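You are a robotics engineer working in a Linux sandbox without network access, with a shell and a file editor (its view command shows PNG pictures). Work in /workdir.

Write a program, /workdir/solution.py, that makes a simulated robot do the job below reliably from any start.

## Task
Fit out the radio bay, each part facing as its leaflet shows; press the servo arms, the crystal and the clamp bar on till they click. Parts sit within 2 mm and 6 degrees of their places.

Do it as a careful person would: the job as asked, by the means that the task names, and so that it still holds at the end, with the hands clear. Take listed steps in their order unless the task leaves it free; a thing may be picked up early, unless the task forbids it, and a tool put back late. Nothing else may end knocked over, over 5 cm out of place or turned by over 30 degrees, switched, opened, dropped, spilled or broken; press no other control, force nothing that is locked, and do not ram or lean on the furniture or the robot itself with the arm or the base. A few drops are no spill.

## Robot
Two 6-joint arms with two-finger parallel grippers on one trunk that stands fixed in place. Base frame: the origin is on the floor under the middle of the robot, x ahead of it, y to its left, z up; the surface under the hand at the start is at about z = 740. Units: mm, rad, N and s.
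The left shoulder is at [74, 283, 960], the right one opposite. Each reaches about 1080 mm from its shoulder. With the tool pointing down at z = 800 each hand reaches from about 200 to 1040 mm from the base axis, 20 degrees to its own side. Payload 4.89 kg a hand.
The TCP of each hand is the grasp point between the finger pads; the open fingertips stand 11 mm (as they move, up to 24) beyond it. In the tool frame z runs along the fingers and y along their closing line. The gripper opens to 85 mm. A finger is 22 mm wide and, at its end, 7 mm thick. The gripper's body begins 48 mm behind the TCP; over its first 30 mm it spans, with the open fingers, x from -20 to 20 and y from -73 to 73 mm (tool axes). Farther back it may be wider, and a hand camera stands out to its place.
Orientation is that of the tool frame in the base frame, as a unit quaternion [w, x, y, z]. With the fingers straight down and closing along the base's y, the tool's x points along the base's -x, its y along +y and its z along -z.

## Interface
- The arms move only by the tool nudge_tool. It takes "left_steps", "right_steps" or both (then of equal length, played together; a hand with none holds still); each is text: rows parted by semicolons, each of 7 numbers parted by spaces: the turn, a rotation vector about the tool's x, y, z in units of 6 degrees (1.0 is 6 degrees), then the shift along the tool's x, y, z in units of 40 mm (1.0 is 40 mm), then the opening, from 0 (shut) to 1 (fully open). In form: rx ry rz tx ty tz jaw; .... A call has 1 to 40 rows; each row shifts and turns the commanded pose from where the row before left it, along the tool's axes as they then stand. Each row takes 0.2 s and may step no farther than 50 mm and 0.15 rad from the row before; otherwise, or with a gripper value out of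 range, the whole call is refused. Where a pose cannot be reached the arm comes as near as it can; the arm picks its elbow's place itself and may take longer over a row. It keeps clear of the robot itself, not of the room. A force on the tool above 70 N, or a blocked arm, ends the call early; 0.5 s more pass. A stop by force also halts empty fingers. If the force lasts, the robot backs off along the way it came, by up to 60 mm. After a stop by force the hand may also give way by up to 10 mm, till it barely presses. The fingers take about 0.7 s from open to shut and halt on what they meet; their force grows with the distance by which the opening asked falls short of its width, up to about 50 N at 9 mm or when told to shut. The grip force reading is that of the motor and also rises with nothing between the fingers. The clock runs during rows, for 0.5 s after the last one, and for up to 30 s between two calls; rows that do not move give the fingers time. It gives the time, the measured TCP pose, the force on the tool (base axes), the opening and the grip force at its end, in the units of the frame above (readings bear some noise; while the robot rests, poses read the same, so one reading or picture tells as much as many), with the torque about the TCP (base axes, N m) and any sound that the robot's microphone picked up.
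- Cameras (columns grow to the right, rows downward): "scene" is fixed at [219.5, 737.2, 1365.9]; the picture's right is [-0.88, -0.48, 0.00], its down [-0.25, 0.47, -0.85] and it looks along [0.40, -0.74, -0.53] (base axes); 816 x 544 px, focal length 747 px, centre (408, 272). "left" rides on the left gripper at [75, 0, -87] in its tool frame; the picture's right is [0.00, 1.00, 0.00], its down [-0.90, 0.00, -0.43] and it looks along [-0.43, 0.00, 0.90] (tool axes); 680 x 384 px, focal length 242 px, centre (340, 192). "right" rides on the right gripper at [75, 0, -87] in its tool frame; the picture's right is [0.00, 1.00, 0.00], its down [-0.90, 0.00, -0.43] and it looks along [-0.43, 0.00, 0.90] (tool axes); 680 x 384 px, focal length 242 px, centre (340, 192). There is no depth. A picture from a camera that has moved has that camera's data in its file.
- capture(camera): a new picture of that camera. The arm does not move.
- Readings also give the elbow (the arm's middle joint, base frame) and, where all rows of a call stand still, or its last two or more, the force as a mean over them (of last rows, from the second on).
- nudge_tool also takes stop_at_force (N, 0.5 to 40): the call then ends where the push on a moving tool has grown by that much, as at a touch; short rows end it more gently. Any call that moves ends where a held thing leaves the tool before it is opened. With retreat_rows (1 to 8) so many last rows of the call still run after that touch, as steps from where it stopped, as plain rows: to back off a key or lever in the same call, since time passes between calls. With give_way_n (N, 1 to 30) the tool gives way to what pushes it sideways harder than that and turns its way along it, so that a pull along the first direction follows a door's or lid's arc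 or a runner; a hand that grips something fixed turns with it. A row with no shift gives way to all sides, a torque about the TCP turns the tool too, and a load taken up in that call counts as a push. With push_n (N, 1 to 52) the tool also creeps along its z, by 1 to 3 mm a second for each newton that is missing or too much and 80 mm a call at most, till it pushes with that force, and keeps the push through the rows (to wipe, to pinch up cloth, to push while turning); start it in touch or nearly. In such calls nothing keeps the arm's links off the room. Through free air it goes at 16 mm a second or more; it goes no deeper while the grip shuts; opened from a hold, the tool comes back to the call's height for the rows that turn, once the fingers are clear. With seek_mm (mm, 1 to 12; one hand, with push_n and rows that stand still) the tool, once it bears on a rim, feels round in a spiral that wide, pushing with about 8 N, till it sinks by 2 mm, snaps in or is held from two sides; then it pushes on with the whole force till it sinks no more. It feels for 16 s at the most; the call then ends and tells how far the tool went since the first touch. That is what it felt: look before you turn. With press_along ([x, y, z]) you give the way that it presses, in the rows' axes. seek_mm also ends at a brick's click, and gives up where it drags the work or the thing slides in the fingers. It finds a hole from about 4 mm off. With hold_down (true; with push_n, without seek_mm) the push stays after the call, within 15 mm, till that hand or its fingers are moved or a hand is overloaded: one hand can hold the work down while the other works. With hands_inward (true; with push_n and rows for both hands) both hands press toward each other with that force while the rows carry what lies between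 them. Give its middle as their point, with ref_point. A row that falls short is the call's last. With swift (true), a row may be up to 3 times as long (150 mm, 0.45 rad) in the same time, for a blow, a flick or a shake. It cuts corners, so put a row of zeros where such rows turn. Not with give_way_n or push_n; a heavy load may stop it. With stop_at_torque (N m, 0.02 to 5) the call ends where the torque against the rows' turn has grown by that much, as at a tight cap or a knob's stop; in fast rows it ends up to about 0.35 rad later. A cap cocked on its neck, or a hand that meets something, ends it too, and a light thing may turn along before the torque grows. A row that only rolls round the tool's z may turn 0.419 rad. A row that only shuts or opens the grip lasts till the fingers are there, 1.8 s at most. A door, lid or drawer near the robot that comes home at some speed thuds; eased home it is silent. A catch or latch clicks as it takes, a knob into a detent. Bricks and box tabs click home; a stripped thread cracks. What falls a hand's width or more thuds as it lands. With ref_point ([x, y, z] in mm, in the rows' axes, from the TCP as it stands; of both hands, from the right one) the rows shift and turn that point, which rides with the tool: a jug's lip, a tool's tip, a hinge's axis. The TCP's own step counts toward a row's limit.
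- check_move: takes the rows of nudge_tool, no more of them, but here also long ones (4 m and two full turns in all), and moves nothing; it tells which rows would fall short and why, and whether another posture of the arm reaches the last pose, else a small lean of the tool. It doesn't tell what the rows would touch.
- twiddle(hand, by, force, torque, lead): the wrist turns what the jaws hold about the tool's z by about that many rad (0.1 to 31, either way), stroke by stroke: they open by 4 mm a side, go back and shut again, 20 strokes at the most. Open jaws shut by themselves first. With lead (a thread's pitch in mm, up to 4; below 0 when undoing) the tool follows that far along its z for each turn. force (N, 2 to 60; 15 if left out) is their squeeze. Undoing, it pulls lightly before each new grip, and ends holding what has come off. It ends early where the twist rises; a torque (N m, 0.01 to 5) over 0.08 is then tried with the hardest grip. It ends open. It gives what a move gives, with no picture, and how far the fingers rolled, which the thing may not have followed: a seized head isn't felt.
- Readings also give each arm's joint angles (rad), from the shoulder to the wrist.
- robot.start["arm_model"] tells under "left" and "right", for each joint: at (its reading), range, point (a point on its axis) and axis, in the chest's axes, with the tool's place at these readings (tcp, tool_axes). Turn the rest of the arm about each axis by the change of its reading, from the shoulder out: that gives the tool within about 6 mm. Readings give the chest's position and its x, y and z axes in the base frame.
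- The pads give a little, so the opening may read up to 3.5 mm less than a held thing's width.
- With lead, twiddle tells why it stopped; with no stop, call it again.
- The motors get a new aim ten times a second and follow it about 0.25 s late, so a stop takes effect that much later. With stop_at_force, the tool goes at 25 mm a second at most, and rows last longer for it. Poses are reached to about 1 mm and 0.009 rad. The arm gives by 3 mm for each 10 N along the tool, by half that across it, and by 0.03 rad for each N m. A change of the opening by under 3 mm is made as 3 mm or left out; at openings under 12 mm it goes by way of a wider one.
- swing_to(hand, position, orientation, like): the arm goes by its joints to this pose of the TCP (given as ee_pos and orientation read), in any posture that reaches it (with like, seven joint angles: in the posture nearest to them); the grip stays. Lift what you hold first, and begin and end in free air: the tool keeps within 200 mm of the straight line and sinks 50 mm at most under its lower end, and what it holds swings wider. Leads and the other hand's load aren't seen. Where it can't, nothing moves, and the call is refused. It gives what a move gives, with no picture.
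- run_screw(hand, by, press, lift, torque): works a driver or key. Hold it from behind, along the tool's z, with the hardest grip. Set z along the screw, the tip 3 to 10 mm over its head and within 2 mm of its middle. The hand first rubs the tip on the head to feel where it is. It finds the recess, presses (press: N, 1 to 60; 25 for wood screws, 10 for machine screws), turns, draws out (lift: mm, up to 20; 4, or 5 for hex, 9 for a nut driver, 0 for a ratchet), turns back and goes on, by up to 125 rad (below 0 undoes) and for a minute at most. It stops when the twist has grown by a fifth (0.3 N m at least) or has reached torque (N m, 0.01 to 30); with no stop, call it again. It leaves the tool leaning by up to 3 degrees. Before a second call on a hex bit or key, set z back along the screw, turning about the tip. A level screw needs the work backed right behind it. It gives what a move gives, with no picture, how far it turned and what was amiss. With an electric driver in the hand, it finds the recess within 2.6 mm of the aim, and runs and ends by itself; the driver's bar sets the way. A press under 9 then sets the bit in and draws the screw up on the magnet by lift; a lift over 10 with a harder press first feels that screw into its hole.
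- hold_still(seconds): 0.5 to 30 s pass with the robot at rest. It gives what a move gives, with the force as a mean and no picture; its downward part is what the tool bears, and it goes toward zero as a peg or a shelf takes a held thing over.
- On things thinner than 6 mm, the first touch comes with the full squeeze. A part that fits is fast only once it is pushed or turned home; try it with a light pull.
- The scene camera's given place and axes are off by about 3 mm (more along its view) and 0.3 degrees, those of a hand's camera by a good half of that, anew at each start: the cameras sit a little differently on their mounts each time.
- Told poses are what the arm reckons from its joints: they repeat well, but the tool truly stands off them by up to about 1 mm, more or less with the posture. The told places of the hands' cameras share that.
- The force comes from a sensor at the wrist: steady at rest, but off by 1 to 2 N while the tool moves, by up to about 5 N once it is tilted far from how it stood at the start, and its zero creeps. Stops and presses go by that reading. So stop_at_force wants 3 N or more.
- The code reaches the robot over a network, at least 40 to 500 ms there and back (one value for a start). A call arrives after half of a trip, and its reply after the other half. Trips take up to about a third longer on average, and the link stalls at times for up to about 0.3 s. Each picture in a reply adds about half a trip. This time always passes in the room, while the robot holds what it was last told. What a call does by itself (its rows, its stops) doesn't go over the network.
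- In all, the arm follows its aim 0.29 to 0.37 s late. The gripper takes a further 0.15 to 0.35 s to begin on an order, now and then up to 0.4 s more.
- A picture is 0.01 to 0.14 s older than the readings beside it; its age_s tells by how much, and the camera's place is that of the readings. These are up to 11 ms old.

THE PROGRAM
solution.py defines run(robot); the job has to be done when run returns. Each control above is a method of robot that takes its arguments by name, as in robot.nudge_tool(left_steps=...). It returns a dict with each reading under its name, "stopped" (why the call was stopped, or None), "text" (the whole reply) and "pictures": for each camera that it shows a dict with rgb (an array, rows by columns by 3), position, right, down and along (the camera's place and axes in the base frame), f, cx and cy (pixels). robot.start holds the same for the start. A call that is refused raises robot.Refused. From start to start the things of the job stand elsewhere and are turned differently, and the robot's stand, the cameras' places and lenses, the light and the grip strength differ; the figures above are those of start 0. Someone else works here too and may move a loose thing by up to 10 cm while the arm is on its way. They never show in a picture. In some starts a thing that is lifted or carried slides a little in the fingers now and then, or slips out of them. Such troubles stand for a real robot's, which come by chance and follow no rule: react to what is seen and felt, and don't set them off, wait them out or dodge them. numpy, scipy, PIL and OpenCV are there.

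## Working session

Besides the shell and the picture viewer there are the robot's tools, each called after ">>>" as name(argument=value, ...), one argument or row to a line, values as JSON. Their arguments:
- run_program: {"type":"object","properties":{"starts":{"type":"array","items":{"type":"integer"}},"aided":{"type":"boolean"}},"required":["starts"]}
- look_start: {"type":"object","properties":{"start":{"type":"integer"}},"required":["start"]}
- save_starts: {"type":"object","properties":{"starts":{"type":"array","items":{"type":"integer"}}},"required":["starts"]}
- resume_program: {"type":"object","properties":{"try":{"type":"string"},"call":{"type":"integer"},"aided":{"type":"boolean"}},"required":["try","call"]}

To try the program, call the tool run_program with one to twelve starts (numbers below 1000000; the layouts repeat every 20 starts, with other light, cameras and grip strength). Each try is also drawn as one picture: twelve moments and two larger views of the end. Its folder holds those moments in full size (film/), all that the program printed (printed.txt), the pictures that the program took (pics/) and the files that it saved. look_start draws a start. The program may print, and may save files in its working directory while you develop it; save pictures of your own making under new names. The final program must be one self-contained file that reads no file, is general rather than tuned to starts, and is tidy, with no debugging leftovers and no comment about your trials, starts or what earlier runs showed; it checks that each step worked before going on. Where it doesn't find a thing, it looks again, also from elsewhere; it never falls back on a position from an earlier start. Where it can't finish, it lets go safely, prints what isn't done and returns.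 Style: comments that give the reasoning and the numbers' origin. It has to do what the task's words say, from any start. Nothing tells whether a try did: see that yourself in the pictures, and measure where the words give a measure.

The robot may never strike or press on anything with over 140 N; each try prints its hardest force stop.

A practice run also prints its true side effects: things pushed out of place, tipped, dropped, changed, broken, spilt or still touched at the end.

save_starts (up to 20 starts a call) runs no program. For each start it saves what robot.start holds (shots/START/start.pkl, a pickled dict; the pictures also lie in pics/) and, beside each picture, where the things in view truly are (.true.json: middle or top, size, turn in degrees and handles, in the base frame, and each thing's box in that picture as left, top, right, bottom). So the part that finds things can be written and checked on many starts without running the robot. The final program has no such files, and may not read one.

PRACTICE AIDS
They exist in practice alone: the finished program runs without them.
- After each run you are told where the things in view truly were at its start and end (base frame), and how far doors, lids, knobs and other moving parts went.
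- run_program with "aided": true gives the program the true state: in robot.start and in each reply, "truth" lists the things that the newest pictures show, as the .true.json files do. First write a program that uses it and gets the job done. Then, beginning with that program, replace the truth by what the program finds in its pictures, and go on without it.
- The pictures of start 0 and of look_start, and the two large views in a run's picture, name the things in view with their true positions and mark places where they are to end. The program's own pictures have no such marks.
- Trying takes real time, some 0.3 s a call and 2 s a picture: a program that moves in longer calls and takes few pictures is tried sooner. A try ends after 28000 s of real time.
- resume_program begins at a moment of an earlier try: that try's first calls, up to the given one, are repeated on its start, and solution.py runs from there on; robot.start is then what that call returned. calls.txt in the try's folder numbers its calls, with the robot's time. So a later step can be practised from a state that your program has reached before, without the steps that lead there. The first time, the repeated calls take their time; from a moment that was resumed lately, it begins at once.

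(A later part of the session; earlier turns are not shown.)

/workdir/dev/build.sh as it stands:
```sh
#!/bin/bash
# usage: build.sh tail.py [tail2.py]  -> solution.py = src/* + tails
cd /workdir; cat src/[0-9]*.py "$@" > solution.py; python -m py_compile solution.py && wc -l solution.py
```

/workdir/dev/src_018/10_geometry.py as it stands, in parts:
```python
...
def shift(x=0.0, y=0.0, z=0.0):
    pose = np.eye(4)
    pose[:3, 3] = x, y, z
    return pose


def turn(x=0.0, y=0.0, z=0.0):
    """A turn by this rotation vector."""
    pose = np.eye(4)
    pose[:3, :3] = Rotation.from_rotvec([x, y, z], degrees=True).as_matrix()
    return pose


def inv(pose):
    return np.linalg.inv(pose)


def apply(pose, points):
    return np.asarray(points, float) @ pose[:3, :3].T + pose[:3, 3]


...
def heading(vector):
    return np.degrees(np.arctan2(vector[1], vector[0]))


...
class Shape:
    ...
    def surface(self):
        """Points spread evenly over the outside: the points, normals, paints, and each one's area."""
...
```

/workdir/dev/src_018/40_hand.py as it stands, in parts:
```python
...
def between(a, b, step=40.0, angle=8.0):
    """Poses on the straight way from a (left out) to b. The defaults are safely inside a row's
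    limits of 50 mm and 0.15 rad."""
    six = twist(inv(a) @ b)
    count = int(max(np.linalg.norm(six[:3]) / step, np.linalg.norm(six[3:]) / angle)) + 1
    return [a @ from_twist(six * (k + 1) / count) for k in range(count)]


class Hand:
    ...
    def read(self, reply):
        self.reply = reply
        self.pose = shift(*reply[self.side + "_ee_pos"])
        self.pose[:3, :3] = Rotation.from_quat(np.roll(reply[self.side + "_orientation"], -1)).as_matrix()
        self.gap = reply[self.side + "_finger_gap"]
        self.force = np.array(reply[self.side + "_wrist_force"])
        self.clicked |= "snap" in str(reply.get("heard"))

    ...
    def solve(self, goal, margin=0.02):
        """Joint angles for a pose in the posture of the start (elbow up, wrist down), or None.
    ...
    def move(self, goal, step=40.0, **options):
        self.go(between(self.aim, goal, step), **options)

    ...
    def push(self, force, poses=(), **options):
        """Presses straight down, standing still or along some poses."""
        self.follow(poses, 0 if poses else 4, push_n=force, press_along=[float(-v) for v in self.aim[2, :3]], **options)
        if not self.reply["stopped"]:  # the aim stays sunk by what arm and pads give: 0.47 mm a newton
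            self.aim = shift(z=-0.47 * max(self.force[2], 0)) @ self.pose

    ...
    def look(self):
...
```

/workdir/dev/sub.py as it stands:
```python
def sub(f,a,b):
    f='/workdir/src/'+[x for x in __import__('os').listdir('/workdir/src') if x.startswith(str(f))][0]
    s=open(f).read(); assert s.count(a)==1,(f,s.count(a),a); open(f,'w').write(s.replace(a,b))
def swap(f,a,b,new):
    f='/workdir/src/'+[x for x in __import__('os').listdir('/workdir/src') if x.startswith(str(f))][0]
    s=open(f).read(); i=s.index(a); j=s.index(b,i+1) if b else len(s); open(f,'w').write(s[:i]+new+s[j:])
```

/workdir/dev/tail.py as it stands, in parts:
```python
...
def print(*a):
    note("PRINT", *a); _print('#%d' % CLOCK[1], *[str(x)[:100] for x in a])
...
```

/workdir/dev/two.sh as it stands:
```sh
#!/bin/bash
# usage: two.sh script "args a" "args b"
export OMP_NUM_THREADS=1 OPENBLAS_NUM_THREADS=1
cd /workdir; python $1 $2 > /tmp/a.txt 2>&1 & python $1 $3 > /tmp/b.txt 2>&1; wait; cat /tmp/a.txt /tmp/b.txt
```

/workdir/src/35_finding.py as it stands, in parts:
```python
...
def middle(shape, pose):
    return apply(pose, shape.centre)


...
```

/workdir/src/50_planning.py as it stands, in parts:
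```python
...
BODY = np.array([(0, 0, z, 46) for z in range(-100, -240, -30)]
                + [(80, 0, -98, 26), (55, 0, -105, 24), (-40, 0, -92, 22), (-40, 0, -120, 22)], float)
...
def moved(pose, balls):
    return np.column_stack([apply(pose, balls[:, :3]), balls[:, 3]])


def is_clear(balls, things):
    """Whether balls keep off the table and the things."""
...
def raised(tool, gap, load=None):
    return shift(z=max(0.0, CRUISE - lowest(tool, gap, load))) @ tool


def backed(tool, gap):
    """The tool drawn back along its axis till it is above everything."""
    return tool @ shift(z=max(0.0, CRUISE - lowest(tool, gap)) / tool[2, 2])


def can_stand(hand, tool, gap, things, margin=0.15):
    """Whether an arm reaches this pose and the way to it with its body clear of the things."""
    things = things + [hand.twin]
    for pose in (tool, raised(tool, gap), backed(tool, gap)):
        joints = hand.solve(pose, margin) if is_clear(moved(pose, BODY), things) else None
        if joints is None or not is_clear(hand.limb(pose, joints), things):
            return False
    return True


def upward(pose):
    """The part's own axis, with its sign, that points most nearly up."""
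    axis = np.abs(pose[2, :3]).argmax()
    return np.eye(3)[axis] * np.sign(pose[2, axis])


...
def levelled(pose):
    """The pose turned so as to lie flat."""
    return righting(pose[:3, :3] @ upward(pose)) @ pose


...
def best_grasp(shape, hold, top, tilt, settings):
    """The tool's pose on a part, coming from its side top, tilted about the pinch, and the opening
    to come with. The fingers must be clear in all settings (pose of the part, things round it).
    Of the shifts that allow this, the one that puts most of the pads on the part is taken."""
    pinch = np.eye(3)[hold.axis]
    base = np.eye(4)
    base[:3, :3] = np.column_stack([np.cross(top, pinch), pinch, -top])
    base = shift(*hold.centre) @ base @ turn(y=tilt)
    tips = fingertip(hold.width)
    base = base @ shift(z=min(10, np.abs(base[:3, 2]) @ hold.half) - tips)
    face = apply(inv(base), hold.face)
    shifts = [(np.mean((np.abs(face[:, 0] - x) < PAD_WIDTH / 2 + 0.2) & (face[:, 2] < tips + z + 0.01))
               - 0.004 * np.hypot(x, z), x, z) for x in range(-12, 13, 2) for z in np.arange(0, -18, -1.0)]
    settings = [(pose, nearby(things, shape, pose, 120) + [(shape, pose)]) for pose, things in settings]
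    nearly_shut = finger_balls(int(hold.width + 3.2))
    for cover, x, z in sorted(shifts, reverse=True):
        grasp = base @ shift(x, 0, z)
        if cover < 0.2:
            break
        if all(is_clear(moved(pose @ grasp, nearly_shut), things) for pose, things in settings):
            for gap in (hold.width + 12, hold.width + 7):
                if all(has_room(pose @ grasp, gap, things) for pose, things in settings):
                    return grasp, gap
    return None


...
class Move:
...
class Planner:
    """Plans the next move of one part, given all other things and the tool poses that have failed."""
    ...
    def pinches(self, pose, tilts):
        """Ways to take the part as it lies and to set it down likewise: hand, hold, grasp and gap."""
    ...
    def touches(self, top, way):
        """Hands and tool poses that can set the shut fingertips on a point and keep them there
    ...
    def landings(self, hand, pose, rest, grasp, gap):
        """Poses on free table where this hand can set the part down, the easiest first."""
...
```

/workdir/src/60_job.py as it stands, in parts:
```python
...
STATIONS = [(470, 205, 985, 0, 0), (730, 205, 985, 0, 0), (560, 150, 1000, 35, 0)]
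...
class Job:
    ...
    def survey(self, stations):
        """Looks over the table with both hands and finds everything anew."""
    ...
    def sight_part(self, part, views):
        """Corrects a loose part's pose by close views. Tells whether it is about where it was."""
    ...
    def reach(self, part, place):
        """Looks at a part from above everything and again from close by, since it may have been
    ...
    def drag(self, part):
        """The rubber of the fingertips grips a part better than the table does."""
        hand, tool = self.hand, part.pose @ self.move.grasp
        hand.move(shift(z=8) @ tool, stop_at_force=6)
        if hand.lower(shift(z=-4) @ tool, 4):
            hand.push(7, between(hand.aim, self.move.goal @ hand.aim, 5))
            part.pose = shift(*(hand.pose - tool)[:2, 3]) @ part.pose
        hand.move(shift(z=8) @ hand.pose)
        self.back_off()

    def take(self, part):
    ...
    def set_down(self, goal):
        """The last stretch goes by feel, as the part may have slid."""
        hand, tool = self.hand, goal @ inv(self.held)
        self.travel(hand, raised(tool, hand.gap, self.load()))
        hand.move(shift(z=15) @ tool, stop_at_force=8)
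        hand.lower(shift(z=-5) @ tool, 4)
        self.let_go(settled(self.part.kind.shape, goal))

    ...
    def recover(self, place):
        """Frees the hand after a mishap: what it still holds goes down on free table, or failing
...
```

```bash
cd /workdir; export OMP_NUM_THREADS=1 OPENBLAS_NUM_THREADS=1; cat dev/dragtest.py; cat > /tmp/e.py <<'E'
exec(open('/workdir/dev/sub.py').read())
sub(50,"""    things = things + [hand.twin]
    for pose in (tool, raised(tool, gap), backed(tool, gap)):
        joints = hand.solve(pose, margin) if is_clear(moved(pose, BODY), things) else None
""","""    things, back = things + [hand.twin], backed(tool, gap)
    if not is_clear(np.vstack([moved(pose, BODY) for pose in [tool, *between(tool, back, 15)]]), things):
        return False
    for pose in (tool, raised(tool, gap), back):
        joints = hand.solve(pose, margin)
""")
sub(50,"""        if cover < 0.2:
            break
        if all(is_clear""","""        if cover < 0.2:
            break
        bite = tips + z - face[:, 2].min()  # has to outlast the errors of camera and arm, 1 mm each
        if bite > 2.4 and all(is_clear""")
sub(60,"""            hand.push(7, between(hand.aim, self.move.goal @ hand.aim, 5))
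""","""            hand.push(7, 3 * [hand.aim] + between(hand.aim, self.move.goal @ hand.aim, 5))
""")
sub(60,"""        hand.move(shift(z=8) @ tool, stop_at_force=6)
        if hand.lower""","""        self.failed.append(tool)  # should the part not follow, the next try is another
        hand.move(shift(z=8) @ tool, stop_at_force=6)
        if hand.lower""")
E
python /tmp/e.py;  timeout 550 dev/two.sh dev/t22.py "100 101 102 103 rt4" "110 111 112 113 114" | grep -v detours
```

```text
# ---- development only: drag test
def work(job):
    job.survey(STATIONS)
    Planner.lifting = lambda s, pose: None
    for kind in (crystal, receiver, pack, servo, bar):
        place = next(p for p in job.places if p.kind is kind); place.host = None
        part = next(p for p in job.loose if p.kind is kind)
        try:
            job.reach(part, place); was = part.pose; job.drag(part); e = part.pose
            job.sight_part(part, [job.hand.look()])
            print(kind.name, job.move.goal[:3, 3], (e - was)[:3, 3], (part.pose - was)[:3, 3], upward(part.pose))
        except Mishap as m: print(kind.name, m); job.recover(place)
Job.work = work
100
    slow clamp bar drag45 l r45 l 4s 
101
    slow servo arm drag12 r l45 r 3s
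    slow servo arm drag70 r 2s
    slow servo arm drag70 r 2s
    slow servo arm drag70 r l45 r 3s
    FAIL clamp bar [654. -81.] up[-1  0  0] room -9: no way to t 4s
    slow clamp bar drag25 r 2s 
102
    slow clamp bar drag45 l l45 l 2s 
103
    slow servo arm drag70 drag70 r r45 r 8s
    FAIL clamp bar [537.   2.] up[0 0 1] room -4: no way to t 4s
    FAIL clamp bar [585.   4.] up[ 0  0 -1] room 4: drag25 drag12 drag12 drag12 drag12 drag12 10s 
rt4
    slow clamp bar drag45 r38 r 2s 
110
    slow servo arm drag70 l 2s 
111 
112 
113
    slow servo arm drag25 r 2s
    slow servo arm drag25 r45 r 2s
    slow servo arm drag70 r45 r 2s 
114 
```

```bash
cd /workdir; cat > dev/dragtest.py <<'E'


# ---- development only: drag test
def work(job):
    job.survey(STATIONS)
    plan = Planner.plan
    def put(s, pose):
        for hand, hold, grasp, gap in s.pinches(pose, (0,)):
            for goal in s.landings(hand, pose, levelled(pose), grasp, gap): return Move(hand, hold, grasp, gap, goal)
    for kind in (arm, bar, crystal):
        place = next(p for p in job.places if p.kind is kind); place.host = None
        part = next(p for p in job.loose if p.kind is kind)
        try:
            Planner.plan = put; job.reach(part, place); job.take(part); job.set_down(job.move.goal)
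            for k, force in enumerate((7, 7, 14, 14)):
                way = apply(turn(z=90 * k + heading(part.pose[:3, 1])), [25, 0, 0]); job.failed = []
                def pull(s, pose):
                    points = apply(pose, s.kind.shape.surface[0]); top = points[points[:, 2] > points[:, 2].max() - 1].mean(0)
                    hand, tool = next(s.touches(top, way)); return Move(hand, None, inv(pose) @ tool, 0.0, shift(*way))
                Planner.plan = pull; FORCE[0] = force
                job.reach(part, place); was = part.pose; job.drag(part); e = part.pose
                job.sight_part(part, [job.hand.look()])
                print(kind.name, force, (e - was)[:2, 3], (middle(kind.shape, part.pose) - middle(kind.shape, was))[:3], upward(part.pose))
        except Mishap as m: print(kind.name, m); job.recover(place)
Job.work = work
FORCE = [7]; _push = Hand.push
Hand.push = lambda s, force, *a, **k: _push(s, FORCE[0], *a, **k)
E
dev/build.sh dev/tail.py dev/dragtest.py
```

```text
1808 solution.py
```

>>> run_program(
  starts=[249,250],
  aided=true,
)

```text
start 249: the program ran to its end; ended at 277 s after 124 calls; force stops 0; side effects: none; picture: runs/022_start249/film.png
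truly, at the start (base frame, mm): radio bay middle [690.0, 102.0, 781.0], turned -89.0 degrees; standard servo middle [575.0, 474.0, 762.0], turned 8.0 degrees; standard servo middle [420.0, 355.0, 762.0], turned 138.0 degrees; standard servo middle [419.0, 134.0, 762.0], turned -5.0 degrees; radio receiver middle [569.0, 8.0, 750.0], turned 72.0 degrees; receiver pack middle [388.0, -2.0, 754.0], turned 159.0 degrees; servo arm middle [537.0, 271.0, 765.0], turned -96.0 degrees; servo arm middle [534.0, 236.0, 765.0], turned -96.0 degrees; servo arm middle [531.0, 201.0, 765.0], turned -96.0 degrees; receiver crystal middle [586.0, 209.0, 748.0], turned -6.0 degrees; clamp bar middle [521.0, 107.0, 762.0], turned -96.0 degrees; small parts board middle [529.0, 189.0, 752.0], turned -96.0 degrees; green scrap tray middle [600.0, -260.0, 757.0], turned -90.0 degrees; leaflet middle [886.0, 127.0, 873.0], turned -88.0 degrees
truly, at the end (base frame, mm): radio bay middle [690.0, 102.0, 781.0], turned -89.0 degrees; standard servo middle [575.0, 474.0, 762.0], turned 8.0 degrees; standard servo middle [420.0, 355.0, 762.0], turned 138.0 degrees; standard servo middle [419.0, 134.0, 762.0], turned -5.0 degrees; radio receiver middle [569.0, 8.0, 750.0], turned 72.0 degrees; receiver pack middle [388.0, -2.0, 754.0], turned 159.0 degrees; servo arm middle [502.0, -94.0, 745.0], turned -109.0 degrees; servo arm middle [534.0, 236.0, 765.0], turned -96.0 degrees; servo arm middle [531.0, 201.0, 765.0], turned -96.0 degrees; receiver crystal middle [586.0, 209.0, 748.0], turned -6.0 degrees; clamp bar middle [403.0, -119.0, 744.0], turned -95.0 degrees; spinner cone middle [640.0, -490.0, 894.0], turned -90.0 degrees; broken propeller middle [640.0, -483.0, 859.0], turned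 -90.0 degrees; drive plate middle [640.0, -490.0, 850.0], turned -90.0 degrees; motor test stand middle [640.0, -490.0, 818.0], turned -90.0 degrees; green scrap tray middle [600.0, -260.0, 757.0], turned -90.0 degrees
#37 servo arm 7 [24.29 -3.57] [22.68 -2.61  0.  ] [0. 0. 1.]
#47 servo arm 7 [ 8.51 22.87] [ 7.97 21.71 -0.  ] [0. 0. 1.]
#57 servo arm 14 [-21.31   8.46] [-23.05   7.83  -0.  ] [0. 0. 1.]
#67 servo arm 14 [ -6.22 -21.2 ] [ -6.57 -21.93  -0.  ] [0. 0. 1.]
#92 clamp bar 7 [24.46 -2.83] [25.08 -2.42  0.  ] [0. 0. 1.]
#102 clamp bar 7 [ 2.21 23.76] [ 2.09 22.4  -0.  ] [0. 0. 1.]
#112 clamp bar 14 [-21.84   3.37] [-22.01   3.16   0.  ] [0. 0. 1.]
#122 clamp bar 14 [ -1.66 -22.82] [ -1.71 -22.57  -0.  ] [0. 0. 1.]
#122 crystal there is no way to take the crystal
#123 Not done: servo, servo, servo, servo arm, servo arm, servo arm, receiver, crystal, pack, clamp bar

start 250: the program ran to its end; ended at 346 s after 174 calls; force stops 0; side effects: none; picture: runs/022_start250/film.png
truly, at the start (base frame, mm): radio bay middle [694.0, 22.0, 781.0], turned 86.0 degrees; standard servo middle [739.0, 240.0, 762.0], turned -24.0 degrees; standard servo middle [474.0, 192.0, 762.0], turned -160.0 degrees; standard servo middle [666.0, 216.0, 762.0], turned -43.0 degrees; radio receiver middle [535.0, -218.0, 750.0], turned -169.0 degrees; receiver pack middle [725.0, -302.0, 754.0], turned 38.0 degrees; servo arm middle [542.0, 93.0, 765.0], turned -84.0 degrees; servo arm middle [546.0, 58.0, 765.0], turned -84.0 degrees; servo arm middle [550.0, 23.0, 765.0], turned -84.0 degrees; receiver crystal middle [782.0, -165.0, 743.0], turned -110.0 degrees; clamp bar middle [560.0, -71.0, 762.0], turned -84.0 degrees; small parts board middle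 [551.0, 11.0, 752.0], turned -84.0 degrees; green scrap tray middle [650.0, -410.0, 757.0], turned -90.0 degrees
truly, at the end (base frame, mm): radio bay middle [694.0, 22.0, 781.0], turned 86.0 degrees; standard servo middle [739.0, 240.0, 762.0], turned -24.0 degrees; standard servo middle [474.0, 192.0, 762.0], turned -160.0 degrees; standard servo middle [666.0, 216.0, 762.0], turned -43.0 degrees; radio receiver middle [535.0, -218.0, 750.0], turned -169.0 degrees; receiver pack middle [725.0, -302.0, 754.0], turned 38.0 degrees; servo arm middle [383.0, -2.0, 745.0], turned -83.0 degrees; servo arm middle [546.0, 58.0, 765.0], turned -84.0 degrees; servo arm middle [550.0, 23.0, 765.0], turned -84.0 degrees; receiver crystal middle [664.0, -200.0, 743.0], turned -109.0 degrees; clamp bar middle [401.0, -121.0, 744.0], turned -84.0 degrees; spinner cone middle [690.0, -640.0, 894.0], turned -90.0 degrees; broken propeller middle [690.0, -633.0, 859.0], turned -90.0 degrees; green scrap tray middle [650.0, -410.0, 757.0], turned -90.0 degrees; drive plate middle [690.0, -640.0, 850.0], turned -90.0 degrees; folded blue t-shirt middle [620.0, 693.0, 771.0], turned -89.0 degrees
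#36 servo arm 7 [24.51  2.16] [24.11  2.5   0.  ] [0. 0. 1.]
#46 servo arm 7 [-2.47 22.95] [-2.62 23.13  0.  ] [0. 0. 1.]
#56 servo arm 14 [-22.24  -3.88] [-22.46  -3.81   0.  ] [0. 0. 1.]
#66 servo arm 14 [  3.86 -24.09] [  2.96 -23.91   0.  ] [0. 0. 1.]
#90 clamp bar 7 [24.68  2.98] [21.36  3.17 -0.  ] [0. 0. 1.]
#100 clamp bar 7 [-2.28 24.09] [-1.37 21.26 -0.  ] [0. 0. 1.]
#110 clamp bar 14 [-21.58  -1.54] [-22.61  -2.08   0.  ] [0. 0. 1.]
#120 clamp bar 14 [  3.61 -23.04] [  3.64 -22.14   0.  ] [0. 0. 1.]
#142 crystal 7 [-22.46   8.13] [-21.08   6.4   -0.  ] [-1. -0. -0.]
#152 crystal 7 [ -6.6  -23.19] [ -7.1  -23.19  -0.  ] [-1. -0. -0.]
#162 crystal 14 [23.66 -6.69] [23.88 -7.01 -0.  ] [-1. -0. -0.]
#172 crystal 14 [ 9.3  22.23] [ 9.26 23.08 -0.  ] [-1. -0. -0.]
#173 Not done: servo, servo, servo, servo arm, servo arm, servo arm, receiver, crystal, pack, clamp bar
```

```bash
cd /workdir; sed -i "s/^DROP_KINDS = .*/DROP_KINDS = {'servo': 1}/; s/^TODO = .*/TODO = range(10)/" dev/drop.py; dev/build.sh dev/tail.py dev/drop.py
```

```text
1833 solution.py
```

>>> run_program(
  starts=[238,239,241,242,269,252],
  aided=true,
)

```text
start 238: the program ran to its end; ended at 1557 s after 662 calls; force stops 0; side effects: none; picture: runs/023_start238/film.png
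truly, at the start (base frame, mm): radio bay middle [705.0, 107.0, 781.0], turned -90.0 degrees; standard servo middle [541.0, 332.0, 762.0], turned 84.0 degrees; standard servo middle [391.0, 121.0, 762.0], turned -19.0 degrees; standard servo middle [526.0, 225.0, 762.0], turned 153.0 degrees; radio receiver middle [679.0, -174.0, 750.0], turned 90.0 degrees; receiver pack middle [627.0, -105.0, 754.0], turned -122.0 degrees; servo arm middle [510.0, 155.0, 765.0], turned -90.0 degrees; servo arm middle [510.0, 120.0, 765.0], turned -90.0 degrees; servo arm middle [510.0, 85.0, 765.0], turned -90.0 degrees; receiver crystal middle [611.0, 19.0, 743.0], turned 9.0 degrees; clamp bar middle [510.0, -10.0, 762.0], turned -90.0 degrees; green scrap tray middle [600.0, -310.0, 757.0], turned -90.0 degrees; small parts board middle [510.0, 72.0, 752.0], turned -90.0 degrees; spinner cone middle [640.0, -540.0, 894.0], turned -90.0 degrees; broken propeller middle [640.0, -533.0, 859.0], turned -90.0 degrees; drive plate middle [640.0, -540.0, 850.0], turned -90.0 degrees
truly, at the end (base frame, mm): radio bay middle [705.0, 107.0, 781.0], turned -90.0 degrees; standard servo middle [706.0, 95.0, 779.0], turned -90.0 degrees; standard servo middle [706.0, 5.0, 779.0], turned -90.0 degrees; standard servo middle [706.0, 50.0, 779.0], turned 90.0 degrees; radio receiver middle [705.0, 145.0, 792.0], turned -90.0 degrees; receiver pack middle [705.0, 205.0, 796.0], turned -90.0 degrees; servo arm middle [716.0, 95.0, 802.0], turned -90.0 degrees; servo arm middle [696.0, 50.0, 802.0], turned 90.0 degrees; servo arm middle [716.0, 5.0, 802.0], turned 91.0 degrees; receiver crystal middle [693.0, 145.0, 805.0], turned 91.0 degrees; clamp bar middle [705.0, 204.0, 816.0],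 turned -90.0 degrees; spinner cone middle [640.0, -540.0, 894.0], turned -90.0 degrees; broken propeller middle [640.0, -533.0, 859.0], turned -90.0 degrees; drive plate middle [640.0, -540.0, 850.0], turned -90.0 degrees; motor test stand middle [640.0, -540.0, 818.0], turned -90.0 degrees; green scrap tray middle [600.0, -310.0, 757.0], turned -90.0 degrees
#91 Trouble with a servo: the right hand was stopped: stopped in row 3 (right hand): the force on the to
#150 Trouble with a servo: the left hand was stopped: stopped in row 16 (left hand): the held thing left 
#284 Trouble with a servo: the servo doesn't stay put.
#329 Trouble with a servo: the servo has slipped.
#380 Trouble with a servo: the servo doesn't stay put.
#661 The radio bay is fitted out.

start 239: the program ran to its end; ended at 1303 s after 497 calls; force stops 0; side effects: none; picture: runs/023_start239/film.png
truly, at the start (base frame, mm): radio bay middle [678.0, -94.0, 781.0], turned -95.0 degrees; standard servo middle [746.0, 212.0, 762.0], turned -162.0 degrees; standard servo middle [549.0, 226.0, 762.0], turned -153.0 degrees; standard servo middle [656.0, 148.0, 762.0], turned 157.0 degrees; radio receiver middle [366.0, -193.0, 750.0], turned -102.0 degrees; receiver pack middle [486.0, -248.0, 754.0], turned -73.0 degrees; servo arm middle [506.0, -11.0, 765.0], turned -88.0 degrees; servo arm middle [507.0, -46.0, 765.0], turned -88.0 degrees; servo arm middle [509.0, -81.0, 765.0], turned -88.0 degrees; receiver crystal middle [517.0, 94.0, 743.0], turned -67.0 degrees; clamp bar middle [512.0, -176.0, 762.0], turned -88.0 degrees; green scrap tray middle [600.0, -460.0, 757.0], turned -90.0 degrees; small parts board middle [509.0, -94.0, 752.0], turned -88.0 degrees
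truly, at the end (base frame, mm): radio bay middle [678.0, -94.0, 781.0], turned -95.0 degrees; standard servo middle [669.0, -195.0, 779.0], turned -95.0 degrees; standard servo middle [677.0, -106.0, 779.0], turned -95.0 degrees; standard servo middle [673.0, -150.0, 779.0], turned 85.0 degrees; radio receiver middle [682.0, -56.0, 792.0], turned -95.0 degrees; receiver pack middle [686.0, 3.0, 796.0], turned -95.0 degrees; servo arm middle [687.0, -107.0, 802.0], turned -94.0 degrees; servo arm middle [663.0, -149.0, 802.0], turned -95.0 degrees; servo arm middle [679.0, -196.0, 802.0], turned -95.0 degrees; receiver crystal middle [670.0, -55.0, 805.0], turned -95.0 degrees; clamp bar middle [687.0, 3.0, 816.0], turned -95.0 degrees; green scrap tray middle [600.0, -460.0, 757.0], turned -90.0 degrees; spinner cone middle [640.0, -690.0, 894.0], turned -90.0 degrees; broken propeller middle [640.0, -683.0, 859.0], turned -90.0 degrees; folded blue t-shirt middle [570.0, 643.0, 771.0], turned -89.0 degrees; drive plate middle [640.0, -690.0, 850.0], turned -90.0 degrees
#119 Trouble with a servo: the right hand was stopped: stopped in row 4 (right hand): the held thing left
#227 Trouble with a servo: the right hand was stopped: stopped in row 9 (right hand): the held thing left
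#496 The radio bay is fitted out.

start 241: the program ran to its end; ended at 3550 s after 1392 calls; force stops 0; side effects: none; picture: runs/023_start241/film.png
truly, at the start (base frame, mm): radio bay middle [666.0, -92.0, 781.0], turned -87.0 degrees; standard servo middle [375.0, -96.0, 762.0], turned -78.0 degrees; standard servo middle [389.0, 175.0, 762.0], turned -116.0 degrees; standard servo middle [470.0, 117.0, 762.0], turned 34.0 degrees; radio receiver middle [380.0, -162.0, 750.0], turned -47.0 degrees; receiver pack middle [532.0, -216.0, 754.0], turned 118.0 degrees; servo arm middle [520.0, 21.0, 765.0], turned -94.0 degrees; servo arm middle [517.0, -14.0, 765.0], turned -94.0 degrees; servo arm middle [515.0, -48.0, 765.0], turned -94.0 degrees; receiver crystal middle [606.0, 111.0, 743.0], turned 11.0 degrees; clamp bar middle [509.0, -143.0, 762.0], turned -94.0 degrees; small parts board middle [514.0, -61.0, 752.0], turned -94.0 degrees; leaflet middle [866.0, -22.0, 873.0], turned -94.0 degrees; green scrap tray middle [600.0, -460.0, 757.0], turned -90.0 degrees
truly, at the end (base frame, mm): radio bay middle [666.0, -92.0, 781.0], turned -87.0 degrees; standard servo middle [642.0, -331.0, 765.0], turned -153.0 degrees; standard servo middle [669.0, -149.0, 779.0], turned 93.0 degrees; standard servo middle [667.0, -104.0, 779.0], turned -87.0 degrees; radio receiver middle [664.0, -54.0, 792.0], turned -87.0 degrees; receiver pack middle [528.0, -216.0, 754.0], turned 123.0 degrees; servo arm middle [446.0, 189.0, 746.0], turned -61.0 degrees; servo arm middle [417.0, 72.0, 754.0], turned -5.0 degrees; servo arm middle [444.0, 60.0, 753.0], turned 120.0 degrees; receiver crystal middle [652.0, -55.0, 806.0], turned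 -87.0 degrees; clamp bar middle [468.0, -74.0, 762.0], turned -64.0 degrees; leaflet middle [866.0, -22.0, 873.0], turned -94.0 degrees; small parts board middle [432.0, 9.0, 752.0], turned -69.0 degrees; green scrap tray middle [600.0, -460.0, 757.0], turned -90.0 degrees; spinner cone middle [640.0, -690.0, 894.0], turned -90.0 degrees; broken propeller middle [640.0, -683.0, 859.0], turned -90.0 degrees
#117 Trouble with a servo: no servo is found.
#256 Trouble with a servo: the servo doesn't stay put.
#304 Trouble with a servo: the servo doesn't stay put.
#353 Trouble with a servo: the servo doesn't stay put.
#402 Trouble with a servo: the servo doesn't stay put.
#451 Trouble with a servo: the servo doesn't stay put.
#498 Trouble with a servo: the servo doesn't stay put.
#498 GAVE UP servo
#568 Trouble with a servo arm: the left hand was stopped: stopped in row 4 (left hand): the held thing le
#619 Trouble with a servo arm: there is no way to take the servo arm.
#673 Trouble with a servo arm: the left hand was stopped: stopped in row 2 (left hand): the force on the 
#717 Trouble with a servo arm: the left hand was stopped: stopped in row 3 (left hand): the force on the 
#818 Trouble with a servo arm: the servo arm isn't where it was.
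#867 Trouble with a servo arm: the servo arm isn't where it was.
#921 Trouble with a servo arm: the left hand was stopped: stopped in row 2 (left hand): the force on the 
#971 Trouble with a servo arm: the servo arm isn't where it was.
#971 GAVE UP servo arm
#1001 Trouble with a servo arm: the left hand was stopped: stopped in row 4 (left hand): the force on the 
#1045 Trouble with a servo arm: the left hand was stopped: stopped in row 4 (left hand): the force on the 
#1089 Trouble with a servo arm: the left hand was stopped: stopped in row 4 (left hand): the force on the 
#1133 Trouble with a servo arm: the left hand was stopped: stopped in row 4 (left hand): the force on the 
#1183 Trouble with a servo arm: the servo arm isn't where it was.
#1226 Trouble with a servo arm: the left hand was stopped: stopped in row 4 (left hand): the force on the 
#1270 Trouble with a servo arm: the left hand was stopped: stopped in row 4 (left hand): the force on the 
#1314 Trouble with a servo arm: the left hand was stopped: stopped in row 3 (left hand): the force on the 
#1315 GAVE UP servo arm
WATCHDOG ['run', 'run', 'work', '_work_from', 'fill', 'secure', 'inspect', 'sight_bay', 'track', 'g']

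start 242: the program ran to its end; ended at 898 s after 402 calls; force stops 0; side effects: none; picture: runs/023_start242/film.png
truly, at the start (base frame, mm): radio bay middle [695.0, -6.0, 781.0], turned -87.0 degrees; standard servo middle [434.0, 195.0, 762.0], turned -119.0 degrees; standard servo middle [409.0, 19.0, 762.0], turned 36.0 degrees; standard servo middle [448.0, 306.0, 762.0], turned -32.0 degrees; radio receiver middle [566.0, -142.0, 750.0], turned -107.0 degrees; receiver pack middle [469.0, -85.0, 754.0], turned -146.0 degrees; servo arm middle [536.0, 172.0, 765.0], turned -90.0 degrees; servo arm middle [536.0, 137.0, 765.0], turned -90.0 degrees; servo arm middle [536.0, 102.0, 765.0], turned -90.0 degrees; receiver crystal middle [635.0, 277.0, 743.0], turned -2.0 degrees; clamp bar middle [535.0, 7.0, 762.0], turned -90.0 degrees; small parts board middle [536.0, 90.0, 752.0], turned -90.0 degrees; green scrap tray middle [600.0, -360.0, 757.0], turned -90.0 degrees; spinner cone middle [640.0, -590.0, 894.0], turned -90.0 degrees
truly, at the end (base frame, mm): radio bay middle [695.0, -6.0, 781.0], turned -87.0 degrees; standard servo middle [696.0, -18.0, 779.0], turned -87.0 degrees; standard servo middle [699.0, -63.0, 779.0], turned 93.0 degrees; standard servo middle [701.0, -108.0, 779.0], turned -87.0 degrees; radio receiver middle [694.0, 32.0, 792.0], turned -87.0 degrees; receiver pack middle [690.0, 91.0, 796.0], turned -87.0 degrees; servo arm middle [706.0, -18.0, 802.0], turned -87.0 degrees; servo arm middle [689.0, -64.0, 802.0], turned -87.0 degrees; servo arm middle [711.0, -107.0, 802.0], turned -87.0 degrees; receiver crystal middle [682.0, 31.0, 805.0], turned -86.0 degrees; clamp bar middle [690.0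, 91.0, 816.0], turned -87.0 degrees; broken propeller middle [640.0, -583.0, 859.0], turned -90.0 degrees; green scrap tray middle [600.0, -360.0, 757.0], turned -90.0 degrees; motor test stand middle [640.0, -590.0, 818.0], turned -90.0 degrees
#401 The radio bay is fitted out.

start 269: the program ran to its end; ended at 1411 s after 601 calls; force stops 0; side effects: none; picture: runs/023_start269/film.png
truly, at the start (base frame, mm): radio bay middle [690.0, 102.0, 781.0], turned -89.0 degrees; standard servo middle [575.0, 474.0, 762.0], turned 8.0 degrees; standard servo middle [420.0, 355.0, 762.0], turned 138.0 degrees; standard servo middle [419.0, 134.0, 762.0], turned -5.0 degrees; radio receiver middle [569.0, 8.0, 750.0], turned 72.0 degrees; receiver pack middle [388.0, -2.0, 754.0], turned 159.0 degrees; servo arm middle [537.0, 271.0, 765.0], turned -96.0 degrees; servo arm middle [534.0, 236.0, 765.0], turned -96.0 degrees; servo arm middle [531.0, 201.0, 765.0], turned -96.0 degrees; receiver crystal middle [586.0, 209.0, 748.0], turned -6.0 degrees; clamp bar middle [521.0, 107.0, 762.0], turned -96.0 degrees; green scrap tray middle [600.0, -260.0, 757.0], turned -90.0 degrees; folded blue t-shirt middle [570.0, 843.0, 771.0], turned -89.0 degrees; small parts board middle [529.0, 189.0, 752.0], turned -96.0 degrees; folded blue t-shirt middle [573.0, 847.0, 750.0], turned -91.0 degrees; leaflet middle [886.0, 127.0, 873.0], turned -88.0 degrees
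truly, at the end (base frame, mm): radio bay middle [690.0, 102.0, 781.0], turned -89.0 degrees; standard servo middle [691.0, 45.0, 779.0], turned 91.0 degrees; standard servo middle [691.0, 91.0, 779.0], turned -89.0 degrees; standard servo middle [692.0, 0.0, 779.0], turned -90.0 degrees; radio receiver middle [690.0, 141.0, 792.0], turned -89.0 degrees; receiver pack middle [689.0, 200.0, 796.0], turned 91.0 degrees; servo arm middle [701.0, 91.0, 802.0], turned -89.0 degrees; servo arm middle [681.0, 45.0, 802.0], turned -89.0 degrees; servo arm middle [702.0, 0.0, 802.0], turned -89.0 degrees; receiver crystal middle [678.0, 140.0, 805.0], turned 91.0 degrees; clamp bar middle [689.0, 199.0, 816.0], turned -90.0 degrees; spinner cone middle [640.0, -490.0, 894.0], turned -90.0 degrees; broken propeller middle [640.0, -483.0, 859.0], turned -90.0 degrees; drive plate middle [640.0, -490.0, 850.0], turned -90.0 degrees; motor test stand middle [640.0, -490.0, 818.0], turned -90.0 degrees; green scrap tray middle [600.0, -260.0, 757.0], turned -90.0 degrees
#327 Trouble with a crystal: the crystal doesn't stay put.
#374 Trouble with a crystal: the crystal doesn't stay put.
#425 Trouble with a crystal: the fingers have missed the crystal.
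#600 The radio bay is fitted out.

start 252: the program ran to its end; ended at 774 s after 387 calls; force stops 0; side effects: none; picture: runs/023_start252/film.png
truly, at the start (base frame, mm): radio bay middle [647.0, -104.0, 781.0], turned -93.0 degrees; standard servo middle [556.0, 220.0, 762.0], turned 83.0 degrees; standard servo middle [637.0, 231.0, 762.0], turned -100.0 degrees; standard servo middle [571.0, 137.0, 762.0], turned -97.0 degrees; radio receiver middle [440.0, -218.0, 750.0], turned -148.0 degrees; receiver pack middle [501.0, -86.0, 754.0], turned -39.0 degrees; servo arm middle [461.0, 163.0, 765.0], turned -84.0 degrees; servo arm middle [465.0, 128.0, 765.0], turned -84.0 degrees; servo arm middle [469.0, 93.0, 765.0], turned -84.0 degrees; receiver crystal middle [504.0, 138.0, 751.0], turned -101.0 degrees; clamp bar middle [479.0, -1.0, 762.0], turned -84.0 degrees; small parts board middle [470.0, 81.0, 752.0], turned -84.0 degrees; green scrap tray middle [600.0, -360.0, 757.0], turned -90.0 degrees; leaflet middle [874.0, -26.0, 873.0], turned -86.0 degrees; spinner cone middle [640.0, -590.0, 894.0], turned -90.0 degrees
truly, at the end (base frame, mm): radio bay middle [647.0, -104.0, 781.0], turned -93.0 degrees; standard servo middle [642.0, -206.0, 779.0], turned -93.0 degrees; standard servo middle [647.0, -116.0, 779.0], turned -93.0 degrees; standard servo middle [645.0, -161.0, 779.0], turned 87.0 degrees; radio receiver middle [648.0, -66.0, 792.0], turned -93.0 degrees; receiver pack middle [651.0, -7.0, 796.0], turned -92.0 degrees; servo arm middle [657.0, -116.0, 802.0], turned -92.0 degrees; servo arm middle [635.0, -161.0, 802.0], turned -92.0 degrees; servo arm middle [652.0, -207.0, 802.0], turned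 -93.0 degrees; receiver crystal middle [636.0, -66.0, 805.0], turned 87.0 degrees; clamp bar middle [651.0, -7.0, 816.0], turned -93.0 degrees; broken propeller middle [640.0, -583.0, 859.0], turned -90.0 degrees; green scrap tray middle [600.0, -360.0, 757.0], turned -90.0 degrees; motor test stand middle [640.0, -590.0, 818.0], turned -90.0 degrees
#270 Trouble with a crystal: the fingers have missed the crystal.
#386 The radio bay is fitted out.
```

```bash
cd /workdir && ls && ls dev && wc -l src/* && cat dev/build.sh && cat dev/tail.py && ls runs | tail -20
```

```text
__pycache__
dev
pics
runs
shots
solution.py
src
start0
base0.py
base1.py
both.sh
build.sh
colours.pkl
common.py
dimfit.py
dims.json
dragtest.py
drop.py
exp1.py
exp2.py
exp3.py
exp4.py
expbase.py
fit005.pkl
held.pkl
heldlist.pkl
lib.py
m1.png
m2.png
mkheld.py
models_p.py
mont.py
pics.py
pp.py
pr.sh
rect.py
show.py
snap.py
solution_012.py
src_012
src_016
src_018
sub.py
t1.py
t10.py
t11.py
t12.py
t13.py
t14.py
t15.py
t16.py
t17.py
t18.py
t19.py
t2.py
t20.py
t21.py
t22.py
t23.py
t24.py
t25.py
t26.py
t27.py
t28.py
t29.py
t3.py
t30.py
t4.py
t5.py
t6.py
t7.py
t8.py
t9.py
tail.py
two.sh
  193 src/10_geometry.py
  173 src/20_models.py
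  254 src/30_views.py
  203 src/35_finding.py
  142 src/40_hand.py
  257 src/50_planning.py
  501 src/60_job.py
 1723 total
#!/bin/bash
# usage: build.sh tail.py [tail2.py]  -> solution.py = src/* + tails
cd /workdir; cat src/[0-9]*.py "$@" > solution.py; python -m py_compile solution.py && wc -l solution.py


# ---- development only
import pickle, time, sys
np.set_printoptions(precision=2, suppress=True, linewidth=220)
CLOCK = [0.0, 0]; NOTES = []
def note(*a):
    def f(x):
        if isinstance(x, (float, np.floating)): return "%.2f" % x
        if isinstance(x, (list, tuple)): return "[" + " ".join(f(v) for v in x) + "]"
        return str(x)
    NOTES.append(" ".join(["#%d %.0fs" % (CLOCK[1], CLOCK[0])] + [f(x) for x in a]))
_print = print
def print(*a):
    note("PRINT", *a); _print('#%d' % CLOCK[1], *[str(x)[:100] for x in a])
JOB, SNAP = [], {}
NAMES_ = {id(v): k for k, v in list(globals().items()) if isinstance(v, (Shape, Kind))}
def snapshot(j, by):
    m = j.move
    return dict(by=by, bay=j.bay, found=[p.found for p in j.places], loose=[(NAMES_[id(p.kind)], p.pose.copy()) for p in j.loose],
        fixtures=[(NAMES_[id(a)], b) for a, b in j.fixtures], part=j.loose.index(j.part) if j.part in j.loose else None,
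        held=None if j.held is None else j.held.copy(), gripped=j.gripped,
        move=m and dict(grasp=m.grasp, gap=m.gap, goal=m.goal, final=m.final, width=m.hold and m.hold.width), mount=j.hand.mount, white=j.hand.white)
_init = Job.__init__
def _hook(s, robot): _init(s, robot); JOB.append(s)
Job.__init__ = _hook
BEGUN, LAST, LONGEST = time.time(), [time.time()], [0.0, 0]
class Watchdog(BaseException): pass
def _watched(f):
    def g(*a, **k):
        if time.time() - LAST[0] > 600 or time.time() - BEGUN > 3300: raise Watchdog("watchdog")
        return f(*a, **k)
    return g
is_clear, quality = _watched(is_clear), _watched(quality)
class Recorder:
    def __init__(s, robot): s.robot, s.start, s.log, s.Refused = robot, robot.start, [], robot.Refused
    def __getattr__(s, name):
        def call(**kw):
            if time.time() - LAST[0] > LONGEST[0]: LONGEST[:] = time.time() - LAST[0], len(s.log)
            if time.time() - LAST[0] > 40: note("SLOW", time.time() - LAST[0])
            r = getattr(s.robot, name)(**kw); LAST[0] = time.time()
            if name == "capture" and JOB: SNAP[len(s.log)] = snapshot(JOB[0], sys._getframe(2).f_code.co_name)
            CLOCK[0] = r.get("t", CLOCK[0])
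            q = dict(r)
            if q.get("pictures"): q["pictures"] = {k: dict(p, rgb=cv2.imencode(".png", p["rgb"])[1]) for k, p in q["pictures"].items()}
            s.log.append((name, kw, q)); CLOCK[1] = len(s.log) - 1
            if r.get("heard"): note("HEARD", r["heard"])
            return r
        return call
_run = run
def run(robot):
    rec = Recorder(robot)
    try: _run(rec)
    except Watchdog:
        import traceback; _print("WATCHDOG", [f.name for f in traceback.extract_tb(sys.exc_info()[2])])
    finally:
        note("real", time.time() - BEGUN, "longest", LONGEST)
        pickle.dump((robot.start, rec.log), open("log.pkl", "wb")); pickle.dump(SNAP, open("snap.pkl", "wb")); open("notes.txt", "w").write("\n".join(NOTES) + "\n")
020_start237
020_start238
020_start239
020_start240
020_start241
020_start242
021_start243
021_start244
021_start245
021_start246
021_start247
021_start248
022_start249
022_start250
023_start238
023_start239
023_start241
023_start242
023_start252
023_start269
```

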